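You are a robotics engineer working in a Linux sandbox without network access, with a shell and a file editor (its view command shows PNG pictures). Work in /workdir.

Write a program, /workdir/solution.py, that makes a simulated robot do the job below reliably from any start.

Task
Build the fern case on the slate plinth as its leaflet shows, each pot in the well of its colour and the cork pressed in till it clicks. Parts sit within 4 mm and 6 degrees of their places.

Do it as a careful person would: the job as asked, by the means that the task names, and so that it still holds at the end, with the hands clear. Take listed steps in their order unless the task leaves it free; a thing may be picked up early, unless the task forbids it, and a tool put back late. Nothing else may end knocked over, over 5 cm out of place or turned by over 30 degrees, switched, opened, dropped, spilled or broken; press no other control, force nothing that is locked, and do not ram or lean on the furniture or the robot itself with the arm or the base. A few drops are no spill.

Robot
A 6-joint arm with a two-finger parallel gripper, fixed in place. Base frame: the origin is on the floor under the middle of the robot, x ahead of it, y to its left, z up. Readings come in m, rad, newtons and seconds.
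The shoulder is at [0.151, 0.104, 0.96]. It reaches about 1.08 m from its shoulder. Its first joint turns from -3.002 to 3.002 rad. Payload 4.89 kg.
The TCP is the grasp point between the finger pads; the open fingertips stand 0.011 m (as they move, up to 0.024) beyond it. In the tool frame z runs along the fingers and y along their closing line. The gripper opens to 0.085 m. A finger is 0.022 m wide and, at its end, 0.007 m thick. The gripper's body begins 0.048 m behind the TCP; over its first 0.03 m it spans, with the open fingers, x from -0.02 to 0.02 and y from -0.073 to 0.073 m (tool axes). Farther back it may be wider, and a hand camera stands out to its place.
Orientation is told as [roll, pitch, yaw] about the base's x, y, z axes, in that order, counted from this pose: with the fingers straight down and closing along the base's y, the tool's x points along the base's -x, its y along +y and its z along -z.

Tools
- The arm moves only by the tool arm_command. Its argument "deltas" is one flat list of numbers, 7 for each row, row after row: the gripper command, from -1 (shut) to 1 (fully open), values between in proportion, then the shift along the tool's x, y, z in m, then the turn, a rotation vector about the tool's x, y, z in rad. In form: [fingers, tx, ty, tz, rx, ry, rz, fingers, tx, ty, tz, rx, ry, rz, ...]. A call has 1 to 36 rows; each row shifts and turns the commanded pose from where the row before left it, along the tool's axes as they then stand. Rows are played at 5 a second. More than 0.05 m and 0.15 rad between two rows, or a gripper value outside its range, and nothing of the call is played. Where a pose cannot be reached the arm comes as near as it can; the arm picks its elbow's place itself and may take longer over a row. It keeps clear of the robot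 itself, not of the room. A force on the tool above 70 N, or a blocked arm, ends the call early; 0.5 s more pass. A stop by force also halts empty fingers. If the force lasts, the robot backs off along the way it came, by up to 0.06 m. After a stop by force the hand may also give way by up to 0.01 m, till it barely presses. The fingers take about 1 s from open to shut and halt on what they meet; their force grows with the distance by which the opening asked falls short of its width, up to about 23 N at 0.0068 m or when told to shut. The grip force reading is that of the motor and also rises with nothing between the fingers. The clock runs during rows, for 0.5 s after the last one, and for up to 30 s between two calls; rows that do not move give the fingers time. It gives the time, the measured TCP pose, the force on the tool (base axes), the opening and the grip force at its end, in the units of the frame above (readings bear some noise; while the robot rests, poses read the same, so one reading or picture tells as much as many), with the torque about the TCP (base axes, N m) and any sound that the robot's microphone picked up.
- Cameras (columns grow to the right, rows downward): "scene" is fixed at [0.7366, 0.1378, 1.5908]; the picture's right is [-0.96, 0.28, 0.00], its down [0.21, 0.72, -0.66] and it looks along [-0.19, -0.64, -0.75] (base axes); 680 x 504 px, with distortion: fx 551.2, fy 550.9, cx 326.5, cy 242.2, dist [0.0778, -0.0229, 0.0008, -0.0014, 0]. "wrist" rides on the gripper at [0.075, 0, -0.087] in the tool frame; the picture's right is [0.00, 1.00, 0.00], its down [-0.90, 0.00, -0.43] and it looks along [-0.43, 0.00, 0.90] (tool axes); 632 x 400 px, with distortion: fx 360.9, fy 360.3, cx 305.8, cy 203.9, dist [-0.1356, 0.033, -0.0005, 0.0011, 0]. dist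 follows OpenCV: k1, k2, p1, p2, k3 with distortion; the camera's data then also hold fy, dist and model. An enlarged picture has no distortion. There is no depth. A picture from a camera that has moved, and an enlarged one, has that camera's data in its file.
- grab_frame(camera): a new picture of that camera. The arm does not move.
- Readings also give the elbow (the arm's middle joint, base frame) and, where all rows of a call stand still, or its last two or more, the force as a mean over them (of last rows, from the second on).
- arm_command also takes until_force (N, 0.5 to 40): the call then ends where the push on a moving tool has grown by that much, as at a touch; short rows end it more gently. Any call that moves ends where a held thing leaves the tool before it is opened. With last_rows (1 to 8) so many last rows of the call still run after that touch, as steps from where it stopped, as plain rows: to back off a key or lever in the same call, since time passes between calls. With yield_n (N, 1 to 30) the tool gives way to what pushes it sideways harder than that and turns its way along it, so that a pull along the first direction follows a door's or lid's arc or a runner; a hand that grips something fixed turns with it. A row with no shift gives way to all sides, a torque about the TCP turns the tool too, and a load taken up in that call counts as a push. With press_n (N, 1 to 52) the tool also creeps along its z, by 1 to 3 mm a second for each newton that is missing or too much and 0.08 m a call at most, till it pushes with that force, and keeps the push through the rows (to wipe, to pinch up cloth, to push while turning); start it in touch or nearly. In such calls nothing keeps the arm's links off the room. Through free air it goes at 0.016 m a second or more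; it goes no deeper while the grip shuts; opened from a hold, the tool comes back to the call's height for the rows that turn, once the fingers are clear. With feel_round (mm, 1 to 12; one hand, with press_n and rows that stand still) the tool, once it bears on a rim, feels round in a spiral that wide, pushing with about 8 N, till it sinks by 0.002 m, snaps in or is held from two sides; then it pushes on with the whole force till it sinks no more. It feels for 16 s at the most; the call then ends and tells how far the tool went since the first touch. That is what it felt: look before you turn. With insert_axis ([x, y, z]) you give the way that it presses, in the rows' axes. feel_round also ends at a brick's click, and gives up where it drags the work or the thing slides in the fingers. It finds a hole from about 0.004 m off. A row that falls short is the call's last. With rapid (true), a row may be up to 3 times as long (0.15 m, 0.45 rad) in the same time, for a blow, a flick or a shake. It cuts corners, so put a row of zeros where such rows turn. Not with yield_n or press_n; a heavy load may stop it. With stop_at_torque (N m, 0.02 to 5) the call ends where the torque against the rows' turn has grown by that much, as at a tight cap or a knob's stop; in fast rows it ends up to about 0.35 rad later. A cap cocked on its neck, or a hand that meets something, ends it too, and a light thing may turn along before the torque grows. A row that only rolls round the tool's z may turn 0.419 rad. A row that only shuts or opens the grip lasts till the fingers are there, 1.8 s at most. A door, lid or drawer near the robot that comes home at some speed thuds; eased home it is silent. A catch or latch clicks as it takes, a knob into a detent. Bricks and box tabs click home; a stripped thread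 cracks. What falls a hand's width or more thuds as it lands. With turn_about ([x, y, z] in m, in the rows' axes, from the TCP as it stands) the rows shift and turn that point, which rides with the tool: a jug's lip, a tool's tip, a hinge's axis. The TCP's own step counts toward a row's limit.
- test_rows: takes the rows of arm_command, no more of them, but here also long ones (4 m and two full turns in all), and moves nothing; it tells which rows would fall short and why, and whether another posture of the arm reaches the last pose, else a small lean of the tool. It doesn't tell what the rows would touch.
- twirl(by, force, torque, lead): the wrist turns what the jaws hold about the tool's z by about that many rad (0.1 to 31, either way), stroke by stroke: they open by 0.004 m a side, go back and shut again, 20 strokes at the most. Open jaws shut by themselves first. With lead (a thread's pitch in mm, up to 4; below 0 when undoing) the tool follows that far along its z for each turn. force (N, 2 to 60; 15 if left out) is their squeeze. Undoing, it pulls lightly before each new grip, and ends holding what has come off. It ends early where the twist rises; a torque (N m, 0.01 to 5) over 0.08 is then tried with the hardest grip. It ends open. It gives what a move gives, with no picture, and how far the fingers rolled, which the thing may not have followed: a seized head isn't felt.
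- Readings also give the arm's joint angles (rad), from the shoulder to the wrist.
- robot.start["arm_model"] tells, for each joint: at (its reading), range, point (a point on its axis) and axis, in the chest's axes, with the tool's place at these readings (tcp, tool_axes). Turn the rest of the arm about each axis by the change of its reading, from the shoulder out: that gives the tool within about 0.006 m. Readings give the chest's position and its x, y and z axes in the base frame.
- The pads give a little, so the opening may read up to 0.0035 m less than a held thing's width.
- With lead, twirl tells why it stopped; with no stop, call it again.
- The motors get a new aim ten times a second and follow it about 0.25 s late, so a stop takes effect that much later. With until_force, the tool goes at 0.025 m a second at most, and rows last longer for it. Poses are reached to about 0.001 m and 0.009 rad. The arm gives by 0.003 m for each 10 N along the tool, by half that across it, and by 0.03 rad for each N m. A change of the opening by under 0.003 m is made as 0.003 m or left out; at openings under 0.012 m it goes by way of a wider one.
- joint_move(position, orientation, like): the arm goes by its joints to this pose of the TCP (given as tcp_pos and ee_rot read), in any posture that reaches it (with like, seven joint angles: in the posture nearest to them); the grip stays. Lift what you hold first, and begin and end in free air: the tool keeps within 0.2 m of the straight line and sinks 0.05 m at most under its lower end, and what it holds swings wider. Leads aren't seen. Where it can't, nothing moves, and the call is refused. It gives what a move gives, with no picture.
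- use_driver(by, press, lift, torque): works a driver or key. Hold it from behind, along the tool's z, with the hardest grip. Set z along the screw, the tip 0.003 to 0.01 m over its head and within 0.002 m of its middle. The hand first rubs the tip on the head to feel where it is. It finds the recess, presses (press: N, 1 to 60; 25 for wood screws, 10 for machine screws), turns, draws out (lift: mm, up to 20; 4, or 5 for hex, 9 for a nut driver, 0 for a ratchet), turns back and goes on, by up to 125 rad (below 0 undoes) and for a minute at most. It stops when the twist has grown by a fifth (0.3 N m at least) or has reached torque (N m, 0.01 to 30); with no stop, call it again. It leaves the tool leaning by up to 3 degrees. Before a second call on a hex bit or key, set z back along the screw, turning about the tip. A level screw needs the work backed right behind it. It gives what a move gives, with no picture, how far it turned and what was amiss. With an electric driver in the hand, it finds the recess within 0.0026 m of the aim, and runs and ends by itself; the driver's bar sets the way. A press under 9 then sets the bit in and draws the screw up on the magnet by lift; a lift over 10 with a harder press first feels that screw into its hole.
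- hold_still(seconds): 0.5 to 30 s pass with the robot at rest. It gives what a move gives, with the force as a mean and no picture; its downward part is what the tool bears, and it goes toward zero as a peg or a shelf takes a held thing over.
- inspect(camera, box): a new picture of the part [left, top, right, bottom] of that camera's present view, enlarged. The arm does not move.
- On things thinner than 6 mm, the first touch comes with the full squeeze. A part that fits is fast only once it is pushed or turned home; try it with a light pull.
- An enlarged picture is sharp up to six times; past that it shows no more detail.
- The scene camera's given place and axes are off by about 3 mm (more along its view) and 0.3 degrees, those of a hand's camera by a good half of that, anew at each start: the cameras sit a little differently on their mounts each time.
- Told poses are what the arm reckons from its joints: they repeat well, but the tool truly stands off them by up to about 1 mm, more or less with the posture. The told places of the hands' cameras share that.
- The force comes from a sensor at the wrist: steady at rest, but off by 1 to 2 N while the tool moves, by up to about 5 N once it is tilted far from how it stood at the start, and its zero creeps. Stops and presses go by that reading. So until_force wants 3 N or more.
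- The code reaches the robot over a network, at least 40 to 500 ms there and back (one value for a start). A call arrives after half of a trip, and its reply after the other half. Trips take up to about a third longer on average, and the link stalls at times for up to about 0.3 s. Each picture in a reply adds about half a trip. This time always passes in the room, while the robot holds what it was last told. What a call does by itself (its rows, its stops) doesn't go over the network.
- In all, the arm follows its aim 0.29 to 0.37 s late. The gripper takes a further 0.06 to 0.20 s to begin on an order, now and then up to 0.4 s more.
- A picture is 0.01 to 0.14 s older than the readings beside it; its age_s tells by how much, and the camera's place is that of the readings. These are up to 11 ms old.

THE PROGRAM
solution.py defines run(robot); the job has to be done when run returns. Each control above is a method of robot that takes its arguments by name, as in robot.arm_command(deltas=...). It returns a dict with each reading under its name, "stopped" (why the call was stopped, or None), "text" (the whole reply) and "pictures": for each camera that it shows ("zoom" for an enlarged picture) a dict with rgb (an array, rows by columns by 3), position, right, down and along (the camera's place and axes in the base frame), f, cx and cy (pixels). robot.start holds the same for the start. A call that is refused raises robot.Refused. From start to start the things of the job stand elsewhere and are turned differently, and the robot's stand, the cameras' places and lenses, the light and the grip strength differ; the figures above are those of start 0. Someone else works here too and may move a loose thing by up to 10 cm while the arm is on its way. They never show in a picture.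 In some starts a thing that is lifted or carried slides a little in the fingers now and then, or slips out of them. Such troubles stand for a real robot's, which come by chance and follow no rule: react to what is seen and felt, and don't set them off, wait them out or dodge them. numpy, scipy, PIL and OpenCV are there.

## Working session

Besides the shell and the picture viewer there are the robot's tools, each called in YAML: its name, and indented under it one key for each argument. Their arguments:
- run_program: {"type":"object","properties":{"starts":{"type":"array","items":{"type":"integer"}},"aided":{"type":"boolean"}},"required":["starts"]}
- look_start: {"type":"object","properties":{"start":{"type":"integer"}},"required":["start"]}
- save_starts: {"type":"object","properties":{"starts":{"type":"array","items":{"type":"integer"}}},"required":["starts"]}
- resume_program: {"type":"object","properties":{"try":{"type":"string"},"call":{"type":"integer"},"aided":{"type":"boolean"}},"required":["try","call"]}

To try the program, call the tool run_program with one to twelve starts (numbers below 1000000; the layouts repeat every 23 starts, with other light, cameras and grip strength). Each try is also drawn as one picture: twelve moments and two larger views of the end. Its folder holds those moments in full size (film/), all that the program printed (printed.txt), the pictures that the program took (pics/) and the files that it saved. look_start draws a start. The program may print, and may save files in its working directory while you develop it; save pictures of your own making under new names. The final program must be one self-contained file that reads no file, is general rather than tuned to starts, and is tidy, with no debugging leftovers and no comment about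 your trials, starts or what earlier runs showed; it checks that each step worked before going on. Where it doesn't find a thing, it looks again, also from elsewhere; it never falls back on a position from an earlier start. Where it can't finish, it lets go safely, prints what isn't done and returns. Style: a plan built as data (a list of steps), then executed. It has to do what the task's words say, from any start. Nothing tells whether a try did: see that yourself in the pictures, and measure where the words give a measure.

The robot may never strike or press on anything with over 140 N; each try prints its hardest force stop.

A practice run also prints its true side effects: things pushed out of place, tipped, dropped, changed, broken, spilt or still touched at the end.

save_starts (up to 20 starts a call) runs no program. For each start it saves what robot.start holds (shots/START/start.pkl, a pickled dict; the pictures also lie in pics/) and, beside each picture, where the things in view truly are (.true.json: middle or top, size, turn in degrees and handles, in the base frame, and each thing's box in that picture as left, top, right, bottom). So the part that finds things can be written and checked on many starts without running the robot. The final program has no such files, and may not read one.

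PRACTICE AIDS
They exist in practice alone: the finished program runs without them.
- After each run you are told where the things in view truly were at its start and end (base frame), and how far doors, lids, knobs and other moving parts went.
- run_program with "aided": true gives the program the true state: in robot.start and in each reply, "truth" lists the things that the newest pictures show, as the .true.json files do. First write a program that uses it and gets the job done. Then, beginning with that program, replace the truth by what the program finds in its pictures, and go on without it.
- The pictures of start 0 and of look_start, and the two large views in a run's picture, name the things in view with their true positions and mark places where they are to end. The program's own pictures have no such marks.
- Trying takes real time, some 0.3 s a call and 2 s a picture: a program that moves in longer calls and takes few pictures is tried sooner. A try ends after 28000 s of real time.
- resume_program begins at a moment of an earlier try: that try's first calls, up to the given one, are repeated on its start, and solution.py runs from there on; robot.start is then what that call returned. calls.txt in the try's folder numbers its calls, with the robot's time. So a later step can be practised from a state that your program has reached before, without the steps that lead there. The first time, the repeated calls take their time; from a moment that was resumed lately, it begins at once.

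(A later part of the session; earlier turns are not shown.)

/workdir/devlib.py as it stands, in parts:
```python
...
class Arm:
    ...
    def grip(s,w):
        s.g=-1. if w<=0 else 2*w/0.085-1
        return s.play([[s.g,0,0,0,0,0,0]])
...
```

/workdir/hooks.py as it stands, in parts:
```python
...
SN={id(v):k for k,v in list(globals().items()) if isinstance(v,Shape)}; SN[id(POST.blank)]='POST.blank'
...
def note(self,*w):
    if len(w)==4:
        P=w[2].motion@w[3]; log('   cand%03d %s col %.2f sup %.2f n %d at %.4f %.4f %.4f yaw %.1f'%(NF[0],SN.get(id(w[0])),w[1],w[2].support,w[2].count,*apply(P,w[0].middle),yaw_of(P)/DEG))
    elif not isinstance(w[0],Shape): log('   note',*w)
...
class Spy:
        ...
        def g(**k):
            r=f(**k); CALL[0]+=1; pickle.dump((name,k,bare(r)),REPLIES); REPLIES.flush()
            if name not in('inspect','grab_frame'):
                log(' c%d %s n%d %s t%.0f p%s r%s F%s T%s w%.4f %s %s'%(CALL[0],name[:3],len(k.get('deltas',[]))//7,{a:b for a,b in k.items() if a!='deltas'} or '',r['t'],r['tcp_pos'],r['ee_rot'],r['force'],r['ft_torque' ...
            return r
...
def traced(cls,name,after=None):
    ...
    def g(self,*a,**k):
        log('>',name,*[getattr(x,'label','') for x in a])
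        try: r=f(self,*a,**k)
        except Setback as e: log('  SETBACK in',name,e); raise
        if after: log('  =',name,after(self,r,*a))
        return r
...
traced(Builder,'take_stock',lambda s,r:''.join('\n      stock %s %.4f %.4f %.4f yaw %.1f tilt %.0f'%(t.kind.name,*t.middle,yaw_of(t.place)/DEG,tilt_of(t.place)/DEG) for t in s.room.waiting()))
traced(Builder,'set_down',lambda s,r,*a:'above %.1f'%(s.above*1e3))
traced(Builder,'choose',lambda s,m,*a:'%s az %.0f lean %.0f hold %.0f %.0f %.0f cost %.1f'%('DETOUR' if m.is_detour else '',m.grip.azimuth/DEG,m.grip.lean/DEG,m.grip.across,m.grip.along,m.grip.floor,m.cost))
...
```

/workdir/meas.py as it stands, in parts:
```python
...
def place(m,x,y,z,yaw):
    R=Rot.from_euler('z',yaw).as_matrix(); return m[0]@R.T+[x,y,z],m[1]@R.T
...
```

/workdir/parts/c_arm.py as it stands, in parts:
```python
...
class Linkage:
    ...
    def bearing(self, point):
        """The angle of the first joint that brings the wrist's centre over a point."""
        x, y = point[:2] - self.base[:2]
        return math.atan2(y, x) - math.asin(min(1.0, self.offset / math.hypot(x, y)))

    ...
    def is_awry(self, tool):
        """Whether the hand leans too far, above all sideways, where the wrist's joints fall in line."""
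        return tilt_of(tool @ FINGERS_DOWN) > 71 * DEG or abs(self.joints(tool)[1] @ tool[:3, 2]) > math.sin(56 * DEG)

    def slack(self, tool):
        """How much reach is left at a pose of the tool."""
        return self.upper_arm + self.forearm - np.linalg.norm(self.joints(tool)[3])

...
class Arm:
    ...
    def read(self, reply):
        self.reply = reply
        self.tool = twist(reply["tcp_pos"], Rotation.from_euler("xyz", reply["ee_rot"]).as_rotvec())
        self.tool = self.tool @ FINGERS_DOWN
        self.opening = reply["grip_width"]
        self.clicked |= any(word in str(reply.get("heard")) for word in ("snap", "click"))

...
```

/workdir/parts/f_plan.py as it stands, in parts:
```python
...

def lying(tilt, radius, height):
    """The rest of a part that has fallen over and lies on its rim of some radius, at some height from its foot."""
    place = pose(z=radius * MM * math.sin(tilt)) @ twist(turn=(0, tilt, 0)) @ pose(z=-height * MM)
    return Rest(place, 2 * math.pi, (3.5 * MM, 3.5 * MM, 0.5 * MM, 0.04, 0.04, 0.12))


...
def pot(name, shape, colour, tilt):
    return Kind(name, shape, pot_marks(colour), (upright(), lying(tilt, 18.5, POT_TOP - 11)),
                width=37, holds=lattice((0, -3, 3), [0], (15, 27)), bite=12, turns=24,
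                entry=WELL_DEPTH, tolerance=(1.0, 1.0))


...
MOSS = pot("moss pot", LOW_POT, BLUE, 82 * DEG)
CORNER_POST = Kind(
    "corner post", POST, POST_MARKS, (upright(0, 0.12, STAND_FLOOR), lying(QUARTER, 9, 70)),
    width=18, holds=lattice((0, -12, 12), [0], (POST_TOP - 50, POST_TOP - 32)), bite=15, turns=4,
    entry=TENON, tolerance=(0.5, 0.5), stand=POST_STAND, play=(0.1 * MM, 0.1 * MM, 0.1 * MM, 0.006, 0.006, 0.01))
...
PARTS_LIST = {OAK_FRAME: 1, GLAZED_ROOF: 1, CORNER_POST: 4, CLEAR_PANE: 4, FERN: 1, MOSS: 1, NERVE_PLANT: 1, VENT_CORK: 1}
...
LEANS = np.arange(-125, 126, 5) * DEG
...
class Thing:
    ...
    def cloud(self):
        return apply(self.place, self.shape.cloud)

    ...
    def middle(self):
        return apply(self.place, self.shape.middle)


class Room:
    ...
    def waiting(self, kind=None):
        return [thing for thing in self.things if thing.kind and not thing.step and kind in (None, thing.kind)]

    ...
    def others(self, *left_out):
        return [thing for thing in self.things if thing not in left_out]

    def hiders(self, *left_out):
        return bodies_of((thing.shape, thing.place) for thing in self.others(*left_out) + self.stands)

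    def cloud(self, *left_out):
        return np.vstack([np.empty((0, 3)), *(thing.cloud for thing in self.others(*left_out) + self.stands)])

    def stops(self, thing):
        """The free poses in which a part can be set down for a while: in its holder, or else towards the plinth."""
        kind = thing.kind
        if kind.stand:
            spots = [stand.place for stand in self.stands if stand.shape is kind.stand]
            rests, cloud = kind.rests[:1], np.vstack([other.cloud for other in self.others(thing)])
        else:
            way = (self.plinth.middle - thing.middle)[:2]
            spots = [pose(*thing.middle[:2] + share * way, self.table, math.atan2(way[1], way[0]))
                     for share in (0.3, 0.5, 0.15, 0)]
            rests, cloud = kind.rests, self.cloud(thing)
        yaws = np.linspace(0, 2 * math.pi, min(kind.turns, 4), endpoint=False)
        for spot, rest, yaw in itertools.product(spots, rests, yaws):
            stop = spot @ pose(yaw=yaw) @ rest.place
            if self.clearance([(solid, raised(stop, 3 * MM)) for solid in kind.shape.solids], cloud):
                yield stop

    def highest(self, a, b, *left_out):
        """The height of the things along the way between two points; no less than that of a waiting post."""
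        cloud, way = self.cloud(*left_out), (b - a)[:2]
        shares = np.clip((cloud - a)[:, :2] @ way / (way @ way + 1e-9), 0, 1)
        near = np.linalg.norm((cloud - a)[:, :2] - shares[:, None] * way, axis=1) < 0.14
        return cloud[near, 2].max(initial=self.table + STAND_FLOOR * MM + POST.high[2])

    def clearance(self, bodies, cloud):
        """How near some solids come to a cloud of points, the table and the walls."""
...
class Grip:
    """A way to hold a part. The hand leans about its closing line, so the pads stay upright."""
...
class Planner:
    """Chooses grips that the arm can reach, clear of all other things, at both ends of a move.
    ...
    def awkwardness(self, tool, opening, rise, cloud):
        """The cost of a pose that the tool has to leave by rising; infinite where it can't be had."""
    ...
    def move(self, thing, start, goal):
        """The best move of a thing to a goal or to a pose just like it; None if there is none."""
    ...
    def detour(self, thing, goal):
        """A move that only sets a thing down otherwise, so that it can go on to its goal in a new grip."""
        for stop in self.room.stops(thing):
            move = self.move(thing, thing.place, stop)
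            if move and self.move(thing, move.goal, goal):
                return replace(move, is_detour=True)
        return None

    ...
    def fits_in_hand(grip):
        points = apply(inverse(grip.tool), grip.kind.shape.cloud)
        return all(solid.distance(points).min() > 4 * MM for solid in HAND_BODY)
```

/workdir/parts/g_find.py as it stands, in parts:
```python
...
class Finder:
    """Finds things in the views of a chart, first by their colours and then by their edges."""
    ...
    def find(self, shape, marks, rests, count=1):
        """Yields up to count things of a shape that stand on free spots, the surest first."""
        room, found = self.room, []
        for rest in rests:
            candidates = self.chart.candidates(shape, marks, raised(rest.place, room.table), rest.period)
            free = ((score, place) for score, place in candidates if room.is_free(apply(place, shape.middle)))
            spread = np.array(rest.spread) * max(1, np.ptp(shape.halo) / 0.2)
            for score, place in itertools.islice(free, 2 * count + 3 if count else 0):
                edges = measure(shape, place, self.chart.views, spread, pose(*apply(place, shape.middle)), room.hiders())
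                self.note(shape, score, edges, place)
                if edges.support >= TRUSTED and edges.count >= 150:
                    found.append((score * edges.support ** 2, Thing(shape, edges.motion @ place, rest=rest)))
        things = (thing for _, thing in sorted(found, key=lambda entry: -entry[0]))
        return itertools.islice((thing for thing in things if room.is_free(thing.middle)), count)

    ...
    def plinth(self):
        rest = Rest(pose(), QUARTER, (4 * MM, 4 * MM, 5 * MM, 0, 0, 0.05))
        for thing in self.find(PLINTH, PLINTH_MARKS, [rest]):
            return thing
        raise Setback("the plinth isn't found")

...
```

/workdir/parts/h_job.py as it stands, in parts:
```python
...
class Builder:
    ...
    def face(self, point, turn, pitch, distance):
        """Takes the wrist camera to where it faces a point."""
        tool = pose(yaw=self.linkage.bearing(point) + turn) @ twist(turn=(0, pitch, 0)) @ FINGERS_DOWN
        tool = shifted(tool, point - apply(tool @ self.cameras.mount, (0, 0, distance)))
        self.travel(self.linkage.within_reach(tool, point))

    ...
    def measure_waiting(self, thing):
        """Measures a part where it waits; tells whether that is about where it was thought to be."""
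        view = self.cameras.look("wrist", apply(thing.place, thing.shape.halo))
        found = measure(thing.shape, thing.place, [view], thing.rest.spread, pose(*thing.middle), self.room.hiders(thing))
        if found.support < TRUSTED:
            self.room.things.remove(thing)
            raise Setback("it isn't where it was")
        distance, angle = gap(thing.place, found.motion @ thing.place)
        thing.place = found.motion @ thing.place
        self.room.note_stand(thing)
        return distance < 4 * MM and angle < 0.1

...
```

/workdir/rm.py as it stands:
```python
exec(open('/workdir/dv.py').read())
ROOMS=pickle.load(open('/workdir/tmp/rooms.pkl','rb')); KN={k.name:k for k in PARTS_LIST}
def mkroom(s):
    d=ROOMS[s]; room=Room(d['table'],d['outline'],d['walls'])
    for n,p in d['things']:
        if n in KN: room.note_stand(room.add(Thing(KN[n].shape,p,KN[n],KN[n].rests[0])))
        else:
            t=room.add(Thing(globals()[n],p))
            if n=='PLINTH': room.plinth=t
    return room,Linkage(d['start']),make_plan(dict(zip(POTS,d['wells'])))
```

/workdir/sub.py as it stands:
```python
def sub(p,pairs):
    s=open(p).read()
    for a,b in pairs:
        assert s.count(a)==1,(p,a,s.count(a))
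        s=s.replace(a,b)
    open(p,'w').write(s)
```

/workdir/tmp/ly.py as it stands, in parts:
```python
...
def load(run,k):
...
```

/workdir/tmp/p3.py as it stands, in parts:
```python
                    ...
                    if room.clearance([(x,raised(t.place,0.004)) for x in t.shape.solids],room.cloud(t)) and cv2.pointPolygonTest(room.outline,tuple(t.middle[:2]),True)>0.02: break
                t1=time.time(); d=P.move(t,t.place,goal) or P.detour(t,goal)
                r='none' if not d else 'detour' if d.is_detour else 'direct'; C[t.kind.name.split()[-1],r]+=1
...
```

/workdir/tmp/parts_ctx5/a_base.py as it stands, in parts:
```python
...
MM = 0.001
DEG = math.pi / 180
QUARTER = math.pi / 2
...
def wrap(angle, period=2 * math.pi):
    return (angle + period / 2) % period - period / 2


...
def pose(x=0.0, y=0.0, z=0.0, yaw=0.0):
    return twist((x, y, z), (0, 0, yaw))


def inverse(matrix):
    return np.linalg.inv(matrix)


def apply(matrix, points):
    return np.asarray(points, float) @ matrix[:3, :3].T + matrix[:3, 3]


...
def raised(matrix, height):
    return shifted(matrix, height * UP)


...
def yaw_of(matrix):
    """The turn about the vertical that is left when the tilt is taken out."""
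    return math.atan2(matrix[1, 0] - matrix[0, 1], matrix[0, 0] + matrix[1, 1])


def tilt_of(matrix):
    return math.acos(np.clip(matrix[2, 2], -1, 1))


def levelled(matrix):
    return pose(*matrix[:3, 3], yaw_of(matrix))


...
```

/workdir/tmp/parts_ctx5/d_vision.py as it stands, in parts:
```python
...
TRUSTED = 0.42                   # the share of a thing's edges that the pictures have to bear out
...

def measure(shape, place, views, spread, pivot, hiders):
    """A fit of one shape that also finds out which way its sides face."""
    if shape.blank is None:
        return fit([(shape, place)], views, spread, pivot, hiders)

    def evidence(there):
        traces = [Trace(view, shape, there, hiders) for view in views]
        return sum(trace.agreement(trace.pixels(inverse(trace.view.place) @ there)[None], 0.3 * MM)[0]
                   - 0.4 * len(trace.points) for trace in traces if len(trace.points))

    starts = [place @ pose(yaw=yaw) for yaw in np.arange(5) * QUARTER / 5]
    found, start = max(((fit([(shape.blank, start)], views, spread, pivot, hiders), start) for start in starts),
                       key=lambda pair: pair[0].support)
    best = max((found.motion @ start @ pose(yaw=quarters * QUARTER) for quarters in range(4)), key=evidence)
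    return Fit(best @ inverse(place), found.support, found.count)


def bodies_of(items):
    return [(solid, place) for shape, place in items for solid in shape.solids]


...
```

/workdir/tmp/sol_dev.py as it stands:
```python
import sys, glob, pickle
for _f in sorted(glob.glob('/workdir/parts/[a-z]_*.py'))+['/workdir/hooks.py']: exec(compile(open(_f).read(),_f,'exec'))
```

run_program:
  starts: [100,101,102,103,93,115]

```text
start 100: the program ran to its end; ended at 795 s after 402 calls; force stops 0; side effects: none; picture: runs/018_start100/film.png
truly, at the start (base frame, m): slate plinth middle [0.725, -0.372, 0.755], turned 129.0 degrees; fern pot middle [0.395, -0.562, 0.778], turned -146.0 degrees; nerve plant pot middle [0.529, -0.22, 0.778], turned 160.0 degrees; moss pot middle [0.407, -0.639, 0.769], turned -123.0 degrees; corner post middle [0.751, -0.09, 0.819], turned -45.0 degrees; corner post middle [0.715, -0.125, 0.819], turned -135.0 degrees; corner post middle [0.68, -0.161, 0.819], turned -135.0 degrees; corner post middle [0.645, -0.196, 0.819], turned 135.0 degrees; clear pane middle [0.919, -0.147, 0.803], turned -60.0 degrees; clear pane middle [0.881, -0.169, 0.803], turned -60.0 degrees; clear pane middle [0.843, -0.192, 0.803], turned -60.0 degrees; clear pane middle [0.805, -0.214, 0.803], turned -60.0 degrees; oak frame middle [0.428, -0.386, 0.748], turned -136.0 degrees; glazed roof middle [0.549, -0.557, 0.78], turned -134.0 degrees; vent cork middle [0.59, -0.717, 0.753], turned 157.0 degrees; post holder middle [0.698, -0.143, 0.753], turned -135.0 degrees
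truly, at the end (base frame, m): slate plinth middle [0.725, -0.372, 0.755], turned 129.0 degrees; fern pot middle [0.724, -0.404, 0.799], turned -51.0 degrees; nerve plant pot middle [0.693, -0.365, 0.799], turned 154.0 degrees; moss pot middle [0.745, -0.356, 0.79], turned 139.0 degrees; corner post middle [0.734, -0.288, 0.824], turned -141.0 degrees; corner post middle [0.282, -0.457, 0.749], turned -21.0 degrees; corner post middle [0.64, -0.362, 0.824], turned -51.0 degrees; corner post middle [0.809, -0.381, 0.824], turned 128.0 degrees; clear pane middle [0.919, -0.147, 0.803], turned -60.0 degrees; clear pane middle [0.881, -0.169, 0.803], turned -60.0 degrees; clear pane middle [0.843, -0.192, 0.803], turned -60.0 degrees; clear pane middle [0.805, -0.214, 0.803], turned -60.0 degrees; oak frame middle [0.428, -0.385, 0.748], turned -136.0 degrees; glazed roof middle [0.549, -0.557, 0.78], turned -134.0 degrees; vent cork middle [0.59, -0.717, 0.753], turned 157.0 degrees
fern pot: it slipped out of the fingers
nerve plant pot: it slipped out of the fingers
moss pot: it slipped out of the fingers
front left post: it slipped out of the fingers
back left post: no grip is free and within reach
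back left post: no grip is free and within reach
back left post: no grip is free and within reach
back left post: no grip is free and within reach
back left post: no grip is free and within reach
back left post: no grip is free and within reach
Stopped, for no grip is free and within reach. Not done: back left post, back pane, left pane, front pane, right pane, oak frame, roof, cork.

start 101: the program ran to its end; ended at 818 s after 391 calls; force stops 0; side effects: none; picture: runs/018_start101/film.png
truly, at the start (base frame, m): slate plinth middle [0.624, -0.423, 0.755], turned -137.0 degrees; fern pot middle [0.619, -0.781, 0.778], turned -100.0 degrees; nerve plant pot middle [0.258, -0.562, 0.778], turned 177.0 degrees; moss pot middle [0.437, -0.759, 0.769], turned -37.0 degrees; corner post middle [0.674, -0.126, 0.819], turned -42.0 degrees; corner post middle [0.641, -0.163, 0.819], turned -132.0 degrees; corner post middle [0.607, -0.201, 0.819], turned -132.0 degrees; corner post middle [0.574, -0.238, 0.819], turned 138.0 degrees; clear pane middle [0.875, -0.249, 0.803], turned -55.0 degrees; clear pane middle [0.839, -0.274, 0.803], turned -55.0 degrees; clear pane middle [0.803, -0.299, 0.803], turned -55.0 degrees; clear pane middle [0.767, -0.324, 0.803], turned -55.0 degrees; oak frame middle [0.397, -0.494, 0.748], turned -136.0 degrees; glazed roof middle [0.501, -0.644, 0.78], turned -142.0 degrees; vent cork middle [0.203, -0.585, 0.753], turned -139.0 degrees; post holder middle [0.624, -0.182, 0.753], turned -132.0 degrees
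truly, at the end (base frame, m): slate plinth middle [0.624, -0.423, 0.755], turned -137.0 degrees; fern pot middle [0.656, -0.42, 0.799], turned 18.0 degrees; nerve plant pot middle [0.62, -0.456, 0.799], turned -140.0 degrees; moss pot middle [0.607, -0.404, 0.79], turned 16.0 degrees; corner post middle [0.626, -0.338, 0.824], turned -136.0 degrees; corner post middle [0.539, -0.42, 0.824], turned -46.0 degrees; corner post middle [0.622, -0.507, 0.824], turned 43.0 degrees; corner post middle [0.652, -0.713, 0.749], turned 156.0 degrees; clear pane middle [0.875, -0.249, 0.803], turned -55.0 degrees; clear pane middle [0.839, -0.274, 0.803], turned -55.0 degrees; clear pane middle [0.803, -0.299, 0.803], turned -55.0 degrees; clear pane middle [0.767, -0.324, 0.803], turned -55.0 degrees; oak frame middle [0.397, -0.494, 0.748], turned -136.0 degrees; glazed roof middle [0.501, -0.644, 0.78], turned -142.0 degrees; vent cork middle [0.203, -0.585, 0.753], turned -139.0 degrees
fern pot: it slipped out of the fingers
nerve plant pot: it slipped out of the fingers
moss pot: it slipped out of the fingers
front left post: it slipped out of the fingers
back left post: no grip is free and within reach
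back left post: no grip is free and within reach
back left post: no grip is free and within reach
back left post: no grip is free and within reach
back left post: no grip is free and within reach
back left post: no grip is free and within reach
Stopped, for no grip is free and within reach. Not done: back left post, back pane, left pane, front pane, right pane, oak frame, roof, cork.

start 102: the program ran to its end; ended at 886 s after 435 calls; force stops 0; side effects: none; picture: runs/018_start102/film.png
truly, at the start (base frame, m): slate plinth middle [0.596, -0.47, 0.755], turned -163.0 degrees; fern pot middle [0.203, -0.554, 0.778], turned 76.0 degrees; nerve plant pot middle [0.479, -0.299, 0.778], turned -164.0 degrees; moss pot middle [0.389, -0.748, 0.769], turned -150.0 degrees; corner post middle [0.704, -0.105, 0.819], turned -39.0 degrees; corner post middle [0.672, -0.144, 0.819], turned -129.0 degrees; corner post middle [0.641, -0.183, 0.819], turned -129.0 degrees; corner post middle [0.61, -0.222, 0.819], turned 141.0 degrees; clear pane middle [0.797, -0.205, 0.803], turned -40.0 degrees; clear pane middle [0.769, -0.239, 0.803], turned -40.0 degrees; clear pane middle [0.741, -0.272, 0.803], turned -40.0 degrees; clear pane middle [0.712, -0.306, 0.803], turned -40.0 degrees; oak frame middle [0.357, -0.531, 0.748], turned -133.0 degrees; glazed roof middle [0.48, -0.656, 0.78], turned -123.0 degrees; vent cork middle [0.259, -0.701, 0.753], turned -119.0 degrees
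truly, at the end (base frame, m): slate plinth middle [0.596, -0.47, 0.755], turned -163.0 degrees; fern pot middle [0.626, -0.483, 0.799], turned -172.0 degrees; nerve plant pot middle [0.578, -0.497, 0.799], turned -65.0 degrees; moss pot middle [0.589, -0.446, 0.79], turned 140.0 degrees; corner post middle [0.521, -0.429, 0.824], turned -74.0 degrees; corner post middle [0.637, -0.395, 0.824], turned -164.0 degrees; corner post middle [0.556, -0.544, 0.824], turned 16.0 degrees; corner post middle [0.136, -0.617, 0.749], turned 133.0 degrees; clear pane middle [0.797, -0.205, 0.803], turned -40.0 degrees; clear pane middle [0.769, -0.239, 0.803], turned -40.0 degrees; clear pane middle [0.741, -0.272, 0.803], turned -40.0 degrees; clear pane middle [0.712, -0.306, 0.803], turned -40.0 degrees; oak frame middle [0.357, -0.531, 0.748], turned -133.0 degrees; glazed roof middle [0.48, -0.655, 0.78], turned -122.0 degrees; vent cork middle [0.259, -0.701, 0.753], turned -119.0 degrees
fern pot: it slipped out of the fingers
nerve plant pot: it slipped out of the fingers
moss pot: it slipped out of the fingers
moss pot: it has to be set down and taken anew
front left post: it slipped out of the fingers
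back left post: no grip is free and within reach
back left post: no grip is free and within reach
back left post: no grip is free and within reach
back left post: no grip is free and within reach
back left post: no grip is free and within reach
back left post: no grip is free and within reach
Stopped, for no grip is free and within reach. Not done: back left post, back pane, left pane, front pane, right pane, oak frame, roof, cork.

start 103: the program ran to its end; ended at 529 s after 245 calls; force stops 0; side effects: none; picture: runs/018_start103/film.png
truly, at the start (base frame, m): slate plinth middle [0.712, -0.447, 0.755], turned 41.0 degrees; fern pot middle [0.45, -0.762, 0.778], turned 82.0 degrees; nerve plant pot middle [0.587, -0.287, 0.778], turned -135.0 degrees; moss pot middle [0.298, -0.653, 0.769], turned 83.0 degrees; corner post middle [0.771, -0.096, 0.819], turned -62.0 degrees; corner post middle [0.727, -0.12, 0.819], turned -152.0 degrees; corner post middle [0.683, -0.144, 0.819], turned -152.0 degrees; corner post middle [0.639, -0.167, 0.819], turned 118.0 degrees; clear pane middle [0.929, -0.205, 0.803], turned -43.0 degrees; clear pane middle [0.899, -0.237, 0.803], turned -43.0 degrees; clear pane middle [0.869, -0.269, 0.803], turned -43.0 degrees; clear pane middle [0.839, -0.301, 0.803], turned -43.0 degrees; oak frame middle [0.427, -0.406, 0.748], turned -130.0 degrees; glazed roof middle [0.532, -0.609, 0.78], turned -174.0 degrees; vent cork middle [0.611, -0.346, 0.753], turned 35.0 degrees; post holder middle [0.705, -0.132, 0.753], turned -152.0 degrees
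truly, at the end (base frame, m): slate plinth middle [0.712, -0.447, 0.755], turned 41.0 degrees; fern pot middle [0.679, -0.447, 0.799], turned 168.0 degrees; nerve plant pot middle [0.718, -0.414, 0.799], turned 176.0 degrees; moss pot middle [0.273, -0.637, 0.758], turned 77.0 degrees; corner post middle [0.771, -0.096, 0.819], turned -62.0 degrees; corner post middle [0.727, -0.12, 0.819], turned -152.0 degrees; corner post middle [0.683, -0.144, 0.819], turned -152.0 degrees; corner post middle [0.639, -0.167, 0.819], turned 118.0 degrees; clear pane middle [0.929, -0.205, 0.803], turned -43.0 degrees; clear pane middle [0.899, -0.237, 0.803], turned -43.0 degrees; clear pane middle [0.869, -0.269, 0.803], turned -43.0 degrees; clear pane middle [0.839, -0.301, 0.803], turned -43.0 degrees; oak frame middle [0.427, -0.406, 0.748], turned -130.0 degrees; glazed roof middle [0.532, -0.609, 0.78], turned -174.0 degrees; vent cork middle [0.611, -0.346, 0.753], turned 35.0 degrees
fern pot: it slipped out of the fingers
nerve plant pot: it slipped out of the fingers
moss pot: it slipped out of the fingers
moss pot: no grip is free and within reach
moss pot: no grip is free and within reach
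moss pot: no grip is free and within reach
moss pot: no grip is free and within reach
moss pot: no grip is free and within reach
Stopped, for no grip is free and within reach. Not done: moss pot, front left post, front right post, back right post, back left post, back pane, left pane, front pane, right pane, oak frame, roof, cork.

start 93: the program ran to its end; ended at 649 s after 381 calls; force stops 0; side effects: none; picture: runs/018_start93/film.png
truly, at the start (base frame, m): slate plinth middle [0.639, -0.291, 0.755], turned 63.0 degrees; fern pot middle [0.772, -0.365, 0.778], turned 139.0 degrees; nerve plant pot middle [0.357, -0.51, 0.778], turned -74.0 degrees; moss pot middle [0.329, -0.604, 0.769], turned -177.0 degrees; corner post middle [0.834, -0.059, 0.819], turned -49.0 degrees; corner post middle [0.796, -0.092, 0.819], turned -139.0 degrees; corner post middle [0.758, -0.125, 0.819], turned -139.0 degrees; corner post middle [0.721, -0.158, 0.819], turned 131.0 degrees; clear pane middle [0.92, -0.171, 0.803], turned -53.0 degrees; clear pane middle [0.885, -0.198, 0.803], turned -53.0 degrees; clear pane middle [0.85, -0.225, 0.803], turned -53.0 degrees; clear pane middle [0.815, -0.252, 0.803], turned -53.0 degrees; oak frame middle [0.441, -0.423, 0.748], turned 128.0 degrees; glazed roof middle [0.615, -0.567, 0.78], turned -68.0 degrees; vent cork middle [0.481, -0.707, 0.753], turned -71.0 degrees; post holder middle [0.777, -0.108, 0.753], turned -139.0 degrees
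truly, at the end (base frame, m): slate plinth middle [0.639, -0.291, 0.755], turned 63.0 degrees; fern pot middle [0.61, -0.303, 0.799], turned 64.0 degrees; nerve plant pot middle [0.633, -0.259, 0.799], turned 4.0 degrees; moss pot middle [0.662, -0.302, 0.79], turned 70.0 degrees; corner post middle [0.613, -0.21, 0.824], turned -117.0 degrees; corner post middle [0.665, -0.371, 0.824], turned 63.0 degrees; corner post middle [0.72, -0.264, 0.824], turned 152.0 degrees; corner post middle [0.843, -0.331, 0.749], turned 98.0 degrees; clear pane middle [0.92, -0.171, 0.803], turned -53.0 degrees; clear pane middle [0.885, -0.198, 0.803], turned -53.0 degrees; clear pane middle [0.85, -0.225, 0.803], turned -53.0 degrees; clear pane middle [0.815, -0.252, 0.803], turned -53.0 degrees; oak frame middle [0.441, -0.423, 0.748], turned 128.0 degrees; glazed roof middle [0.615, -0.567, 0.78], turned -68.0 degrees; vent cork middle [0.481, -0.707, 0.753], turned -71.0 degrees
fern pot: it slipped out of the fingers
nerve plant pot: it slipped out of the fingers
moss pot: it slipped out of the fingers
front left post: it slipped out of the fingers
back left post: no grip is free and within reach
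back left post: no grip is free and within reach
back left post: no grip is free and within reach
back left post: no grip is free and within reach
back left post: no grip is free and within reach
back left post: no grip is free and within reach
Stopped, for no grip is free and within reach. Not done: back left post, back pane, left pane, front pane, right pane, oak frame, roof, cork.

start 115: the program ran to its end; ended at 913 s after 431 calls; force stops 0; side effects: none; picture: runs/018_start115/film.png
truly, at the start (base frame, m): slate plinth middle [0.641, -0.497, 0.755], turned 73.0 degrees; fern pot middle [0.314, -0.705, 0.778], turned -166.0 degrees; nerve plant pot middle [0.223, -0.572, 0.778], turned 168.0 degrees; moss pot middle [0.384, -0.801, 0.769], turned 151.0 degrees; corner post middle [0.704, -0.194, 0.819], turned -58.0 degrees; corner post middle [0.662, -0.22, 0.819], turned -148.0 degrees; corner post middle [0.619, -0.247, 0.819], turned -148.0 degrees; corner post middle [0.577, -0.273, 0.819], turned 122.0 degrees; clear pane middle [0.835, -0.252, 0.803], turned -49.0 degrees; clear pane middle [0.802, -0.281, 0.803], turned -49.0 degrees; clear pane middle [0.769, -0.31, 0.803], turned -49.0 degrees; clear pane middle [0.736, -0.34, 0.803], turned -49.0 degrees; oak frame middle [0.385, -0.539, 0.748], turned -136.0 degrees; glazed roof middle [0.516, -0.716, 0.78], turned -150.0 degrees; vent cork middle [0.353, -0.875, 0.753], turned -35.0 degrees; post holder middle [0.641, -0.233, 0.753], turned -148.0 degrees
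truly, at the end (base frame, m): slate plinth middle [0.641, -0.497, 0.755], turned 73.0 degrees; fern pot middle [0.614, -0.515, 0.799], turned -79.0 degrees; nerve plant pot middle [0.629, -0.467, 0.799], turned 167.0 degrees; moss pot middle [0.665, -0.505, 0.79], turned 3.0 degrees; corner post middle [0.602, -0.422, 0.824], turned -108.0 degrees; corner post middle [0.717, -0.458, 0.824], turned 162.0 degrees; corner post middle [0.68, -0.573, 0.824], turned 73.0 degrees; corner post middle [0.234, -0.75, 0.749], turned 111.0 degrees; clear pane middle [0.835, -0.252, 0.803], turned -49.0 degrees; clear pane middle [0.802, -0.281, 0.803], turned -49.0 degrees; clear pane middle [0.769, -0.31, 0.803], turned -49.0 degrees; clear pane middle [0.736, -0.34, 0.803], turned -49.0 degrees; oak frame middle [0.385, -0.539, 0.748], turned -136.0 degrees; glazed roof middle [0.516, -0.716, 0.78], turned -150.0 degrees; vent cork middle [0.353, -0.875, 0.753], turned -35.0 degrees
fern pot: it slipped out of the fingers
nerve plant pot: it slipped out of the fingers
moss pot: it isn't where it was
moss pot: it slipped out of the fingers
front left post: it slipped out of the fingers
back left post: no grip is free and within reach
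back left post: no grip is free and within reach
back left post: no grip is free and within reach
back left post: no grip is free and within reach
back left post: no grip is free and within reach
back left post: no grip is free and within reach
Stopped, for no grip is free and within reach. Not done: back left post, back pane, left pane, front pane, right pane, oak frame, roof, cork.
```

```bash
cd /workdir && for s in 100 101 102 103 93 115; do echo == $s; grep -E "DROPPED|= choose|SETBACK in carry|= check_seated|stock .*tilt [1-9]" runs/018_start$s/log.txt | uniq | awk '{$1=$1};1' | cut -c1-110 | awk '!/check_seated/ || 1' | head -24 | grep -v "slipped" | sed 's/= check_seated ([^)]*)/ok/' | tr '\n' ';' | sed 's/= choose//g'; echo; grep -E "stock corner.*tilt [1-9]" runs/018_start$s/log.txt | tail -2; done
```

```text
== 100
 az 285 lean 0 hold 0 0 15 cost 0.6;DROPPED fern pot; az 255 lean 0 hold 0 0 15 cost 0.6;ok 0.8 mm 0.1 deg; az 315 lean 0 hold 0 0 15 cost 0.6;DROPPED nerve plant pot; az 285 lean 0 hold 0 0 15 cost 0.9;ok 0.4 mm 0.1 deg; az 285 lean 0 hold 0 0 15 cost 0.8;DROPPED moss pot; az 315 lean 0 hold 0 0 15 cost 0.9;ok 0.5 mm 0.1 deg; az 270 lean 0 hold 0 0 79 cost 0.3; az 180 lean 0 hold 0 0 79 cost 0.1;DROPPED corner post;stock corner post 0.2736 -0.4655 0.7484 yaw 37.1 tilt 93; az 90 lean 0 hold 0 0 79 cost 0.7;ok 0.3 mm 0.2 deg; az 90 lean 0 hold 0 0 79 cost 0.1;ok 0.1 mm 0.1 deg;
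      stock corner post 0.2736 -0.4655 0.7484 yaw 37.1 tilt 93
      stock corner post 0.2736 -0.4655 0.7484 yaw 37.1 tilt 93
== 101
 az 300 lean -15 hold 0 0 15 cost 3.1;DROPPED fern pot; az 135 lean 15 hold 0 0 15 cost 3.7;ok 0.9 mm 0.0 deg; az 255 lean 0 hold 0 0 15 cost 0.7;DROPPED nerve plant pot; az 330 lean 0 hold 0 0 15 cost 0.8;ok 0.7 mm 0.1 deg; az 285 lean 0 hold 0 0 15 cost 0.6;DROPPED moss pot; az 255 lean -5 hold 0 0 15 cost 2.3;ok 0.2 mm 0.1 deg; az 90 lean 0 hold 0 0 79 cost 0.3;DROPPED corner post;stock corner post 0.6484 -0.7253 0.7497 yaw 17.1 tilt 94; az 0 lean 0 hold 0 0 79 cost 1.4; az 90 lean 0 hold 0 0 79 cost 1.2;ok 0.3 mm 0.1 deg; az 270 lean 0 hold 0 0 79 cost 0.4; az 0 lean 0 hold 0 0 79 cost 0.3;
      stock corner post 0.6484 -0.7253 0.7497 yaw 17.1 tilt 94
      stock corner post 0.6484 -0.7253 0.7497 yaw 17.1 tilt 94
== 102
 az 270 lean 0 hold 0 0 15 cost 0.6;DROPPED fern pot; az 240 lean 0 hold 0 0 15 cost 0.6;ok 0.3 mm 0.1 deg; az 315 lean 0 hold 0 0 15 cost 0.7;DROPPED nerve plant pot; az 285 lean 0 hold 0 0 15 cost 0.8;ok 0.8 mm 0.1 deg; az 285 lean 0 hold 0 0 15 cost 0.6;DROPPED moss pot;stock moss pot 0.3962 -0.8595 0.7584 yaw -36.4 tilt 78; DETOUR az 0 lean -85 hold 0 0 15 cost 11.6; DETOUR az 0 lean -85 hold 0 0 15 cost 12.6;SETBACK in carry_out it has to be set down and taken anew;stock moss pot 0.4243 -0.7975 0.7588 yaw 44.5 tilt 78; az 0 lean -40 hold 0 0 15 cost 7.8; az 0 lean -45 hold 0 0 15 cost 8.8;ok 0.9 mm 0.2 deg; az 90 lean 0 hold 0 0 79 cost 0.3;DROPPED corner post;
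      stock corner post 0.1323 -0.6172 0.7492 yaw 131.1 tilt 90
      stock corner post 0.1323 -0.6172 0.7492 yaw 131.1 tilt 90
== 103
 az 285 lean -5 hold 0 0 15 cost 1.3;DROPPED fern pot; az 255 lean -5 hold 0 0 15 cost 1.4;ok 0.7 mm 0.1 deg; az 315 lean 0 hold 0 0 15 cost 0.7;DROPPED nerve plant pot; az 285 lean 0 hold 0 0 15 cost 0.8;ok 1.0 mm 0.1 deg; az 240 lean -5 hold 0 0 15 cost 1.4;DROPPED moss pot;stock moss pot 0.2727 -0.6397 0.7574 yaw 163.8 tilt 85;SETBACK in carry_out no grip is free and within reach;stock moss pot 0.2727 -0.6397 0.7574 yaw 163.8 tilt 85;SETBACK in carry_out no grip is free and within reach;stock moss pot 0.2727 -0.6397 0.7574 yaw 163.8 tilt 85;SETBACK in carry_out no grip is free and within reach;stock moss pot 0.2727 -0.6397 0.7574 yaw 163.8 tilt 85;SETBACK in carry_out no grip is free and within reach;stock moss pot 0.2727 -0.6397 0.7574 yaw 163.8 tilt 85;SETBACK in carry_out no grip is free and within reach;
== 93
 az 330 lean 0 hold 0 0 15 cost 0.6;DROPPED fern pot; az 0 lean 0 hold 0 0 15 cost 0.6;ok 0.6 mm 0.2 deg; az 285 lean 0 hold 0 0 15 cost 0.7;DROPPED nerve plant pot; az 315 lean 0 hold 0 0 15 cost 0.7;ok 0.6 mm 0.1 deg; az 240 lean -5 hold 0 0 15 cost 1.6;DROPPED moss pot; az 285 lean -10 hold 0 0 15 cost 2.8;ok 0.4 mm 0.1 deg; az 270 lean 0 hold 0 0 79 cost 0.1;DROPPED corner post;stock corner post 0.8328 -0.3386 0.7493 yaw -141.0 tilt 90; az 180 lean 0 hold 0 0 79 cost 1.3;ok 0.3 mm 0.3 deg; az 180 lean 0 hold 0 0 79 cost 0.1;ok 0.2 mm 0.1 deg; az 90 lean 0 hold 0 0 79 cost 0.1;
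      stock corner post 0.8328 -0.3386 0.7493 yaw -141.0 tilt 90
      stock corner post 0.8328 -0.3386 0.7493 yaw -141.0 tilt 90
== 115
 az 285 lean 0 hold 0 0 15 cost 0.6;DROPPED fern pot; az 255 lean 0 hold 0 0 15 cost 0.6;ok 0.3 mm 0.1 deg; az 270 lean 0 hold 0 0 15 cost 0.6;DROPPED nerve plant pot; az 240 lean 0 hold 0 0 15 cost 0.8;ok 0.7 mm 0.2 deg; az 285 lean 0 hold 0 0 15 cost 0.6;SETBACK in carry_out it isn't where it was; az 315 lean -15 hold 0 0 15 cost 3.3;DROPPED moss pot; az 135 lean 15 hold 0 0 15 cost 3.3;ok 0.6 mm 0.1 deg; az 270 lean 0 hold 0 0 79 cost 0.2;DROPPED corner post;stock corner post 0.2317 -0.7499 0.7501 yaw 114.2 tilt 91; az 180 lean 0 hold 0 0 79 cost 0.5; az 0 lean 0 hold 0 0 79 cost 0.8;ok 0.2 mm 0.1 deg;
      stock corner post 0.2317 -0.7499 0.7501 yaw 114.2 tilt 91
      stock corner post 0.2317 -0.7499 0.7501 yaw 114.2 tilt 91
```

```bash
cd /workdir && python3 - <<'E'
from sub import sub
sub('parts/d_vision.py',[
('''def measure(shape, place, views, spread, pivot, hiders):
    """A fit of one shape that also finds out which way its sides face."""
    if shape.blank is None:''','''def measure(shape, place, views, spread, hiders):
    """A fit of one shape that also finds out which way its sides face; spread's x runs along a lying shape."""
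    pivot = pose(*apply(place, shape.middle), math.atan2(place[1, 2], place[0, 2]))
    if shape.blank is None:'''),
("for yaw in np.arange(5) * QUARTER / 5]","for yaw in np.arange(1 if is_lying(place) else 5) * QUARTER / 5]"),
])
sub('parts/a_base.py',[('''def levelled(matrix):
    return pose(*matrix[:3, 3], yaw_of(matrix))
''','''def is_lying(matrix):
    return tilt_of(matrix) > QUARTER / 2
''')])
sub('parts/f_plan.py',[
('''def lying(tilt, radius, height):''','''def lying(tilt, radius, height, rocking=0.0):'''),
("(3.5 * MM, 3.5 * MM, 0.5 * MM, 0.04, 0.04, 0.12))","(5 * MM, 3.5 * MM, 0, 0, rocking, 0.12))"),
("lying(tilt, 18.5, POT_TOP - 11))","lying(tilt, 18.5, POT_TOP - 11, 0.03))"),
("lying(QUARTER, 9, 70)","lying(QUARTER, 9, TENON + POST_BODY / 2)"),
])
sub('parts/g_find.py',[
('''                edges = measure(shape, place, self.chart.views, spread, pose(*apply(place, shape.middle)), room.hiders())
                self.note(shape, score, edges, place)
                if edges.support >= TRUSTED and edges.count >= 150:
                    found.append((score * edges.support ** 2, Thing(shape, edges.motion @ place, rest=rest)))
''','''                end_for_end = place @ inverse(rest.place) @ pose(yaw=math.pi) @ rest.place
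                for guess in (place, end_for_end) if is_lying(place) else (place,):
                    edges = measure(shape, guess, self.chart.views, spread, room.hiders())
                    self.note(shape, score, edges, guess)
                    if edges.support >= TRUSTED and edges.count >= 150:
                        found.append((score * edges.support ** 2, Thing(shape, edges.motion @ guess, rest=rest)))
'''),
])
sub('parts/h_job.py',[("thing.rest.spread, pose(*thing.middle), self.room.hiders(thing))","thing.rest.spread, self.room.hiders(thing))")])
sub('hooks.py',[("traced(Builder,'set_down'","""_parts=Finder.parts; NS=[0]
def parts(self):
    NS[0]+=1; r=self.room; KI={id(k):k.name for k in PARTS_LIST}
    pickle.dump(dict(views=[(v.n,v.cam,v.place,[(s.corners,p) for s,p in v.hiders]) for v in self.chart.views],centre=self.chart.corner+self.chart.cell*(self.chart.count-1)/2,table=r.table,outline=r.outline,walls=r.walls,things=[(t.kind.name if t.kind else SN[id(t.shape)],t.place,t.kind.rests.index(t.rest) if t.kind else 0,t.step and t.step.label,t.seat) for t in r.things],stands=[(SN[id(t.shape)],t.place) for t in r.stands]),open('stock%d.pkl'%NS[0],'wb'))
    _parts(self)
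Finder.parts=parts
traced(Builder,'set_down'""")])
E
grep -n "levelled" parts/*.py
cat > tmp/p4.py <<'E'
exec(open('/workdir/rm.py').read())
import re
for s,label,kind,mid,yaw in [(100,'back left post',CORNER_POST,(0.282,-0.457),None),(101,'back left post',CORNER_POST,(0.652,-0.713),None),(102,'back left post',CORNER_POST,(0.136,-0.617),None),(93,'back left post',CORNER_POST,(0.843,-0.331),None),(115,'back left post',CORNER_POST,(0.234,-0.75),None),(103,'moss pot',MOSS,(0.273,-0.637),163.8)]:
    key=[k for k in ROOMS if k%23==s%23][0]
    room,L,plan=mkroom(key)
    F=[]
    with open(glob.glob(f'/workdir/runs/018_start{s}/fits.pkl')[0],'rb') as f:
        while True:
            try: d=pickle.load(f); F.append(d)
            except EOFError: break
    ps=[d['motion']@d['items'][0][1] for d in F if d['items'][0][0] in('POST','POST.blank','LOW_POT') and len(d['items'])==1]
    ps=[p for p in ps if is_lying(p) and np.linalg.norm(apply(p,kind.shape.middle)[:2]-mid)<0.02]; p=ps[-1]; dirn=math.atan2(p[1,2],p[0,2])
    for st in plan:
        t=room.waiting(st.kind)[0]; goal=room.plinth.place@st.seat
        if st.label==label: break
        t.place=goal; t.step=st; t.seat=st.seat
    P=Planner(room,L); cloud=room.cloud(t); print(s,'r %.2f'%np.linalg.norm(mid-L.base[:2]))
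    for flip in (0,math.pi):
        t.place=pose(*mid,room.table,dirn+flip)@kind.rests[1].place
        gs=[Grip(t.kind,az,l,*h) for az in (0,math.pi) for l in LEANS for h in t.kind.holds]
        gs=[g for g in gs if P.fits_in_hand(g) and not L.is_awry(t.place@g.tool)]
        reach=[g for g in gs if L.slack(t.place@g.tool)>REACH_MARGIN]
        roll=[g for g in reach if abs(L.roll(t.place@g.tool))<ROLL_LIMIT]
        ok=[g for g in reach if P.awkwardness(t.place@g.tool,g.opening,0.025,cloud)<99]
        d=P.move(t,t.place,goal) or P.detour(t,goal)
        print('   dir %.0f'%(wrap(dirn+flip-L.bearing(t.middle))/DEG),'grips',len(gs),'reach',len(reach),'roll',len(roll),'ok',len(ok),sorted({abs(round(g.lean/DEG)) for g in ok}),'near %.0f'%(1e3*np.linalg.norm((cloud-t.middle)[:,:2],axis=1).min()),d and (d.is_detour,round(d.grip.lean/DEG)))
E
python3 tmp/p4.py
```

```text
100 r 0.51
   dir -33 grips 264 reach 264 roll 240 ok 42 [75, 80, 85, 90, 95, 100, 105, 110, 115, 120, 125] near 81 None
   dir 147 grips 264 reach 264 roll 264 ok 64 [30, 35, 40, 45, 50, 55, 60, 65, 70, 75, 80, 85, 90, 95, 100, 105, 110, 115] near 86 (False, 45)
101 r 0.93
   dir -55 grips 264 reach 66 roll 66 ok 17 [100, 105, 110, 115, 120, 125] near 76 None
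   dir 126 grips 240 reach 150 roll 150 ok 14 [70, 75, 80, 85, 90] near 79 (True, 70)
102 r 0.62
   dir -42 grips 264 reach 264 roll 252 ok 31 [85, 90, 95, 100, 105, 110, 115, 120, 125] near 139 None
   dir 138 grips 252 reach 252 roll 252 ok 58 [30, 35, 40, 45, 50, 55, 60, 65, 70, 75, 80, 85, 90, 95, 100, 105] near 141 (True, -35)
93 r 0.85
   dir -140 grips 264 reach 228 roll 228 ok 14 [55, 60, 65, 70, 75, 80, 85, 90, 95] near 15 (False, -55)
   dir 40 grips 264 reach 114 roll 114 ok 0 [] near 15 None
115 r 0.77
   dir -71 grips 264 reach 264 roll 264 ok 21 [100, 105, 110, 115, 120, 125] near 151 None
   dir 109 grips 228 reach 228 roll 228 ok 46 [35, 40, 45, 50, 55, 60, 65, 70, 75, 80, 85, 90, 95] near 153 (False, -35)
103 r 0.67
   dir -114 grips 240 reach 240 roll 240 ok 72 [90, 95, 100, 105, 110, 115, 120, 125] near 189 None
   dir 67 grips 276 reach 276 roll 276 ok 105 [20, 25, 30, 35, 40, 45, 50, 55, 60, 65, 70, 75] near 192 (False, -20)
```

```bash
cd /workdir && python3 - <<'E'
from sub import sub
s=open('parts/f_plan.py').read()
a=s.index('    def stops(self, thing):'); b=s.index('    def highest(')
s=s[:a]+'''    def stops(self, thing):
        """The free poses in which a part can be set down for a while, the upright ones first."""
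        kind, way = thing.kind, (self.plinth.middle - thing.middle)[:2]
        heading = math.atan2(way[1], way[0])
        spots = [pose(*thing.middle[:2] + share * way, self.table, heading) for share in (0.3, 0.5, 0.15, 0)]
        bases = [stand.place for stand in self.stands if stand.shape is kind.stand] or spots
        yaws = [0] if kind.is_round else np.arange(kind.turns) * 2 * math.pi / kind.turns
        stops = [base @ pose(yaw=yaw) @ kind.rests[0].place for base in bases for yaw in yaws]
        if is_lying(thing.place):
            rest = inverse(pose(*thing.middle[:2], self.table, heading_of(thing.place))) @ thing.place
            stops += [spot @ pose(yaw=quarters * QUARTER) @ rest for spot in spots for quarters in range(4)]
        things, all_in = np.vstack([other.cloud for other in self.others(thing)]), self.cloud(thing)
        return [stop for stop in stops if self.clearance(
            bodies_of([(kind.shape, raised(stop, 3 * MM))]), things if kind.stand and not is_lying(stop) else all_in)]

'''+s[b:]
open('parts/f_plan.py','w').write(s)
sub('parts/f_plan.py',[('''        for stop in self.room.stops(thing):
            move = self.move(thing, thing.place, stop)
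            if move and self.move(thing, move.goal, goal):
''','''        stops = self.room.stops(thing)
        for stop in stops:
            move = self.move(thing, thing.place, stop)
            onward = [goal, *(other for other in stops if is_lying(stop) and not is_lying(other))]
            if move and any(self.move(thing, move.goal, end) for end in onward):
''')])
sub('parts/a_base.py',[('''def is_lying(matrix):''','''def heading_of(matrix):
    """The direction in which a tilted pose's z axis points."""
    return math.atan2(matrix[1, 2], matrix[0, 2])


def is_lying(matrix):''')])
sub('parts/d_vision.py',[("math.atan2(place[1, 2], place[0, 2]))","heading_of(place))")])
sub('tmp/p4.py',[("d=P.move(t,t.place,goal) or","t1=time.time(); d=P.move(t,t.place,goal) or"),("d and (d.is_detour,round(d.grip.lean/DEG)))","d and (d.is_detour,is_lying(d.goal),round(d.grip.lean/DEG)),'%.0fs'%(time.time()-t1))"),("sorted({abs(round(g.lean/DEG)) for g in ok}),","")])
E
python3 tmp/p4.py; grep "= calibrate" runs/018_start103/log.txt; python3 tmp/pp.py 018_start103 $(grep -n "grab_frame" runs/018_start103/calls.txt | head -8 | cut -d: -f2 | awk '{print $1}' | sed -n '2p;4p;7p;8p')
```

```text
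100 r 0.51
   dir -33 grips 264 reach 264 roll 240 ok 42 near 81 (True, True, -80) 26s
   dir 147 grips 264 reach 264 roll 264 ok 64 near 86 (False, False, 45) 1s
101 r 0.93
   dir -55 grips 264 reach 66 roll 66 ok 17 near 76 (True, True, 100) 52s
   dir 126 grips 240 reach 150 roll 150 ok 14 near 79 (True, False, 70) 2s
102 r 0.62
   dir -42 grips 264 reach 264 roll 252 ok 31 near 139 (True, True, -85) 25s
   dir 138 grips 252 reach 252 roll 252 ok 58 near 141 (True, False, -35) 4s
93 r 0.85
   dir -140 grips 264 reach 228 roll 228 ok 14 near 15 (False, False, -55) 1s
   dir 40 grips 264 reach 114 roll 114 ok 0 near 15 None 7s
115 r 0.77
   dir -71 grips 264 reach 264 roll 264 ok 21 near 151 (True, True, -100) 20s
   dir 109 grips 228 reach 228 roll 228 ok 46 near 153 (False, False, -35) 1s
103 r 0.67
   dir -114 grips 240 reach 240 roll 240 ok 72 near 189 (True, True, 95) 19s
   dir 67 grips 276 reach 276 roll 276 ok 105 near 192 (False, False, -20) 2s
  = calibrate plinth (710.48 -446.75 739.46 | 0.00 0.00 41.55) mount (0.35 -1.45 0.32 | -0.03 0.11 0.00) walls [(-135, 0.37)]
```

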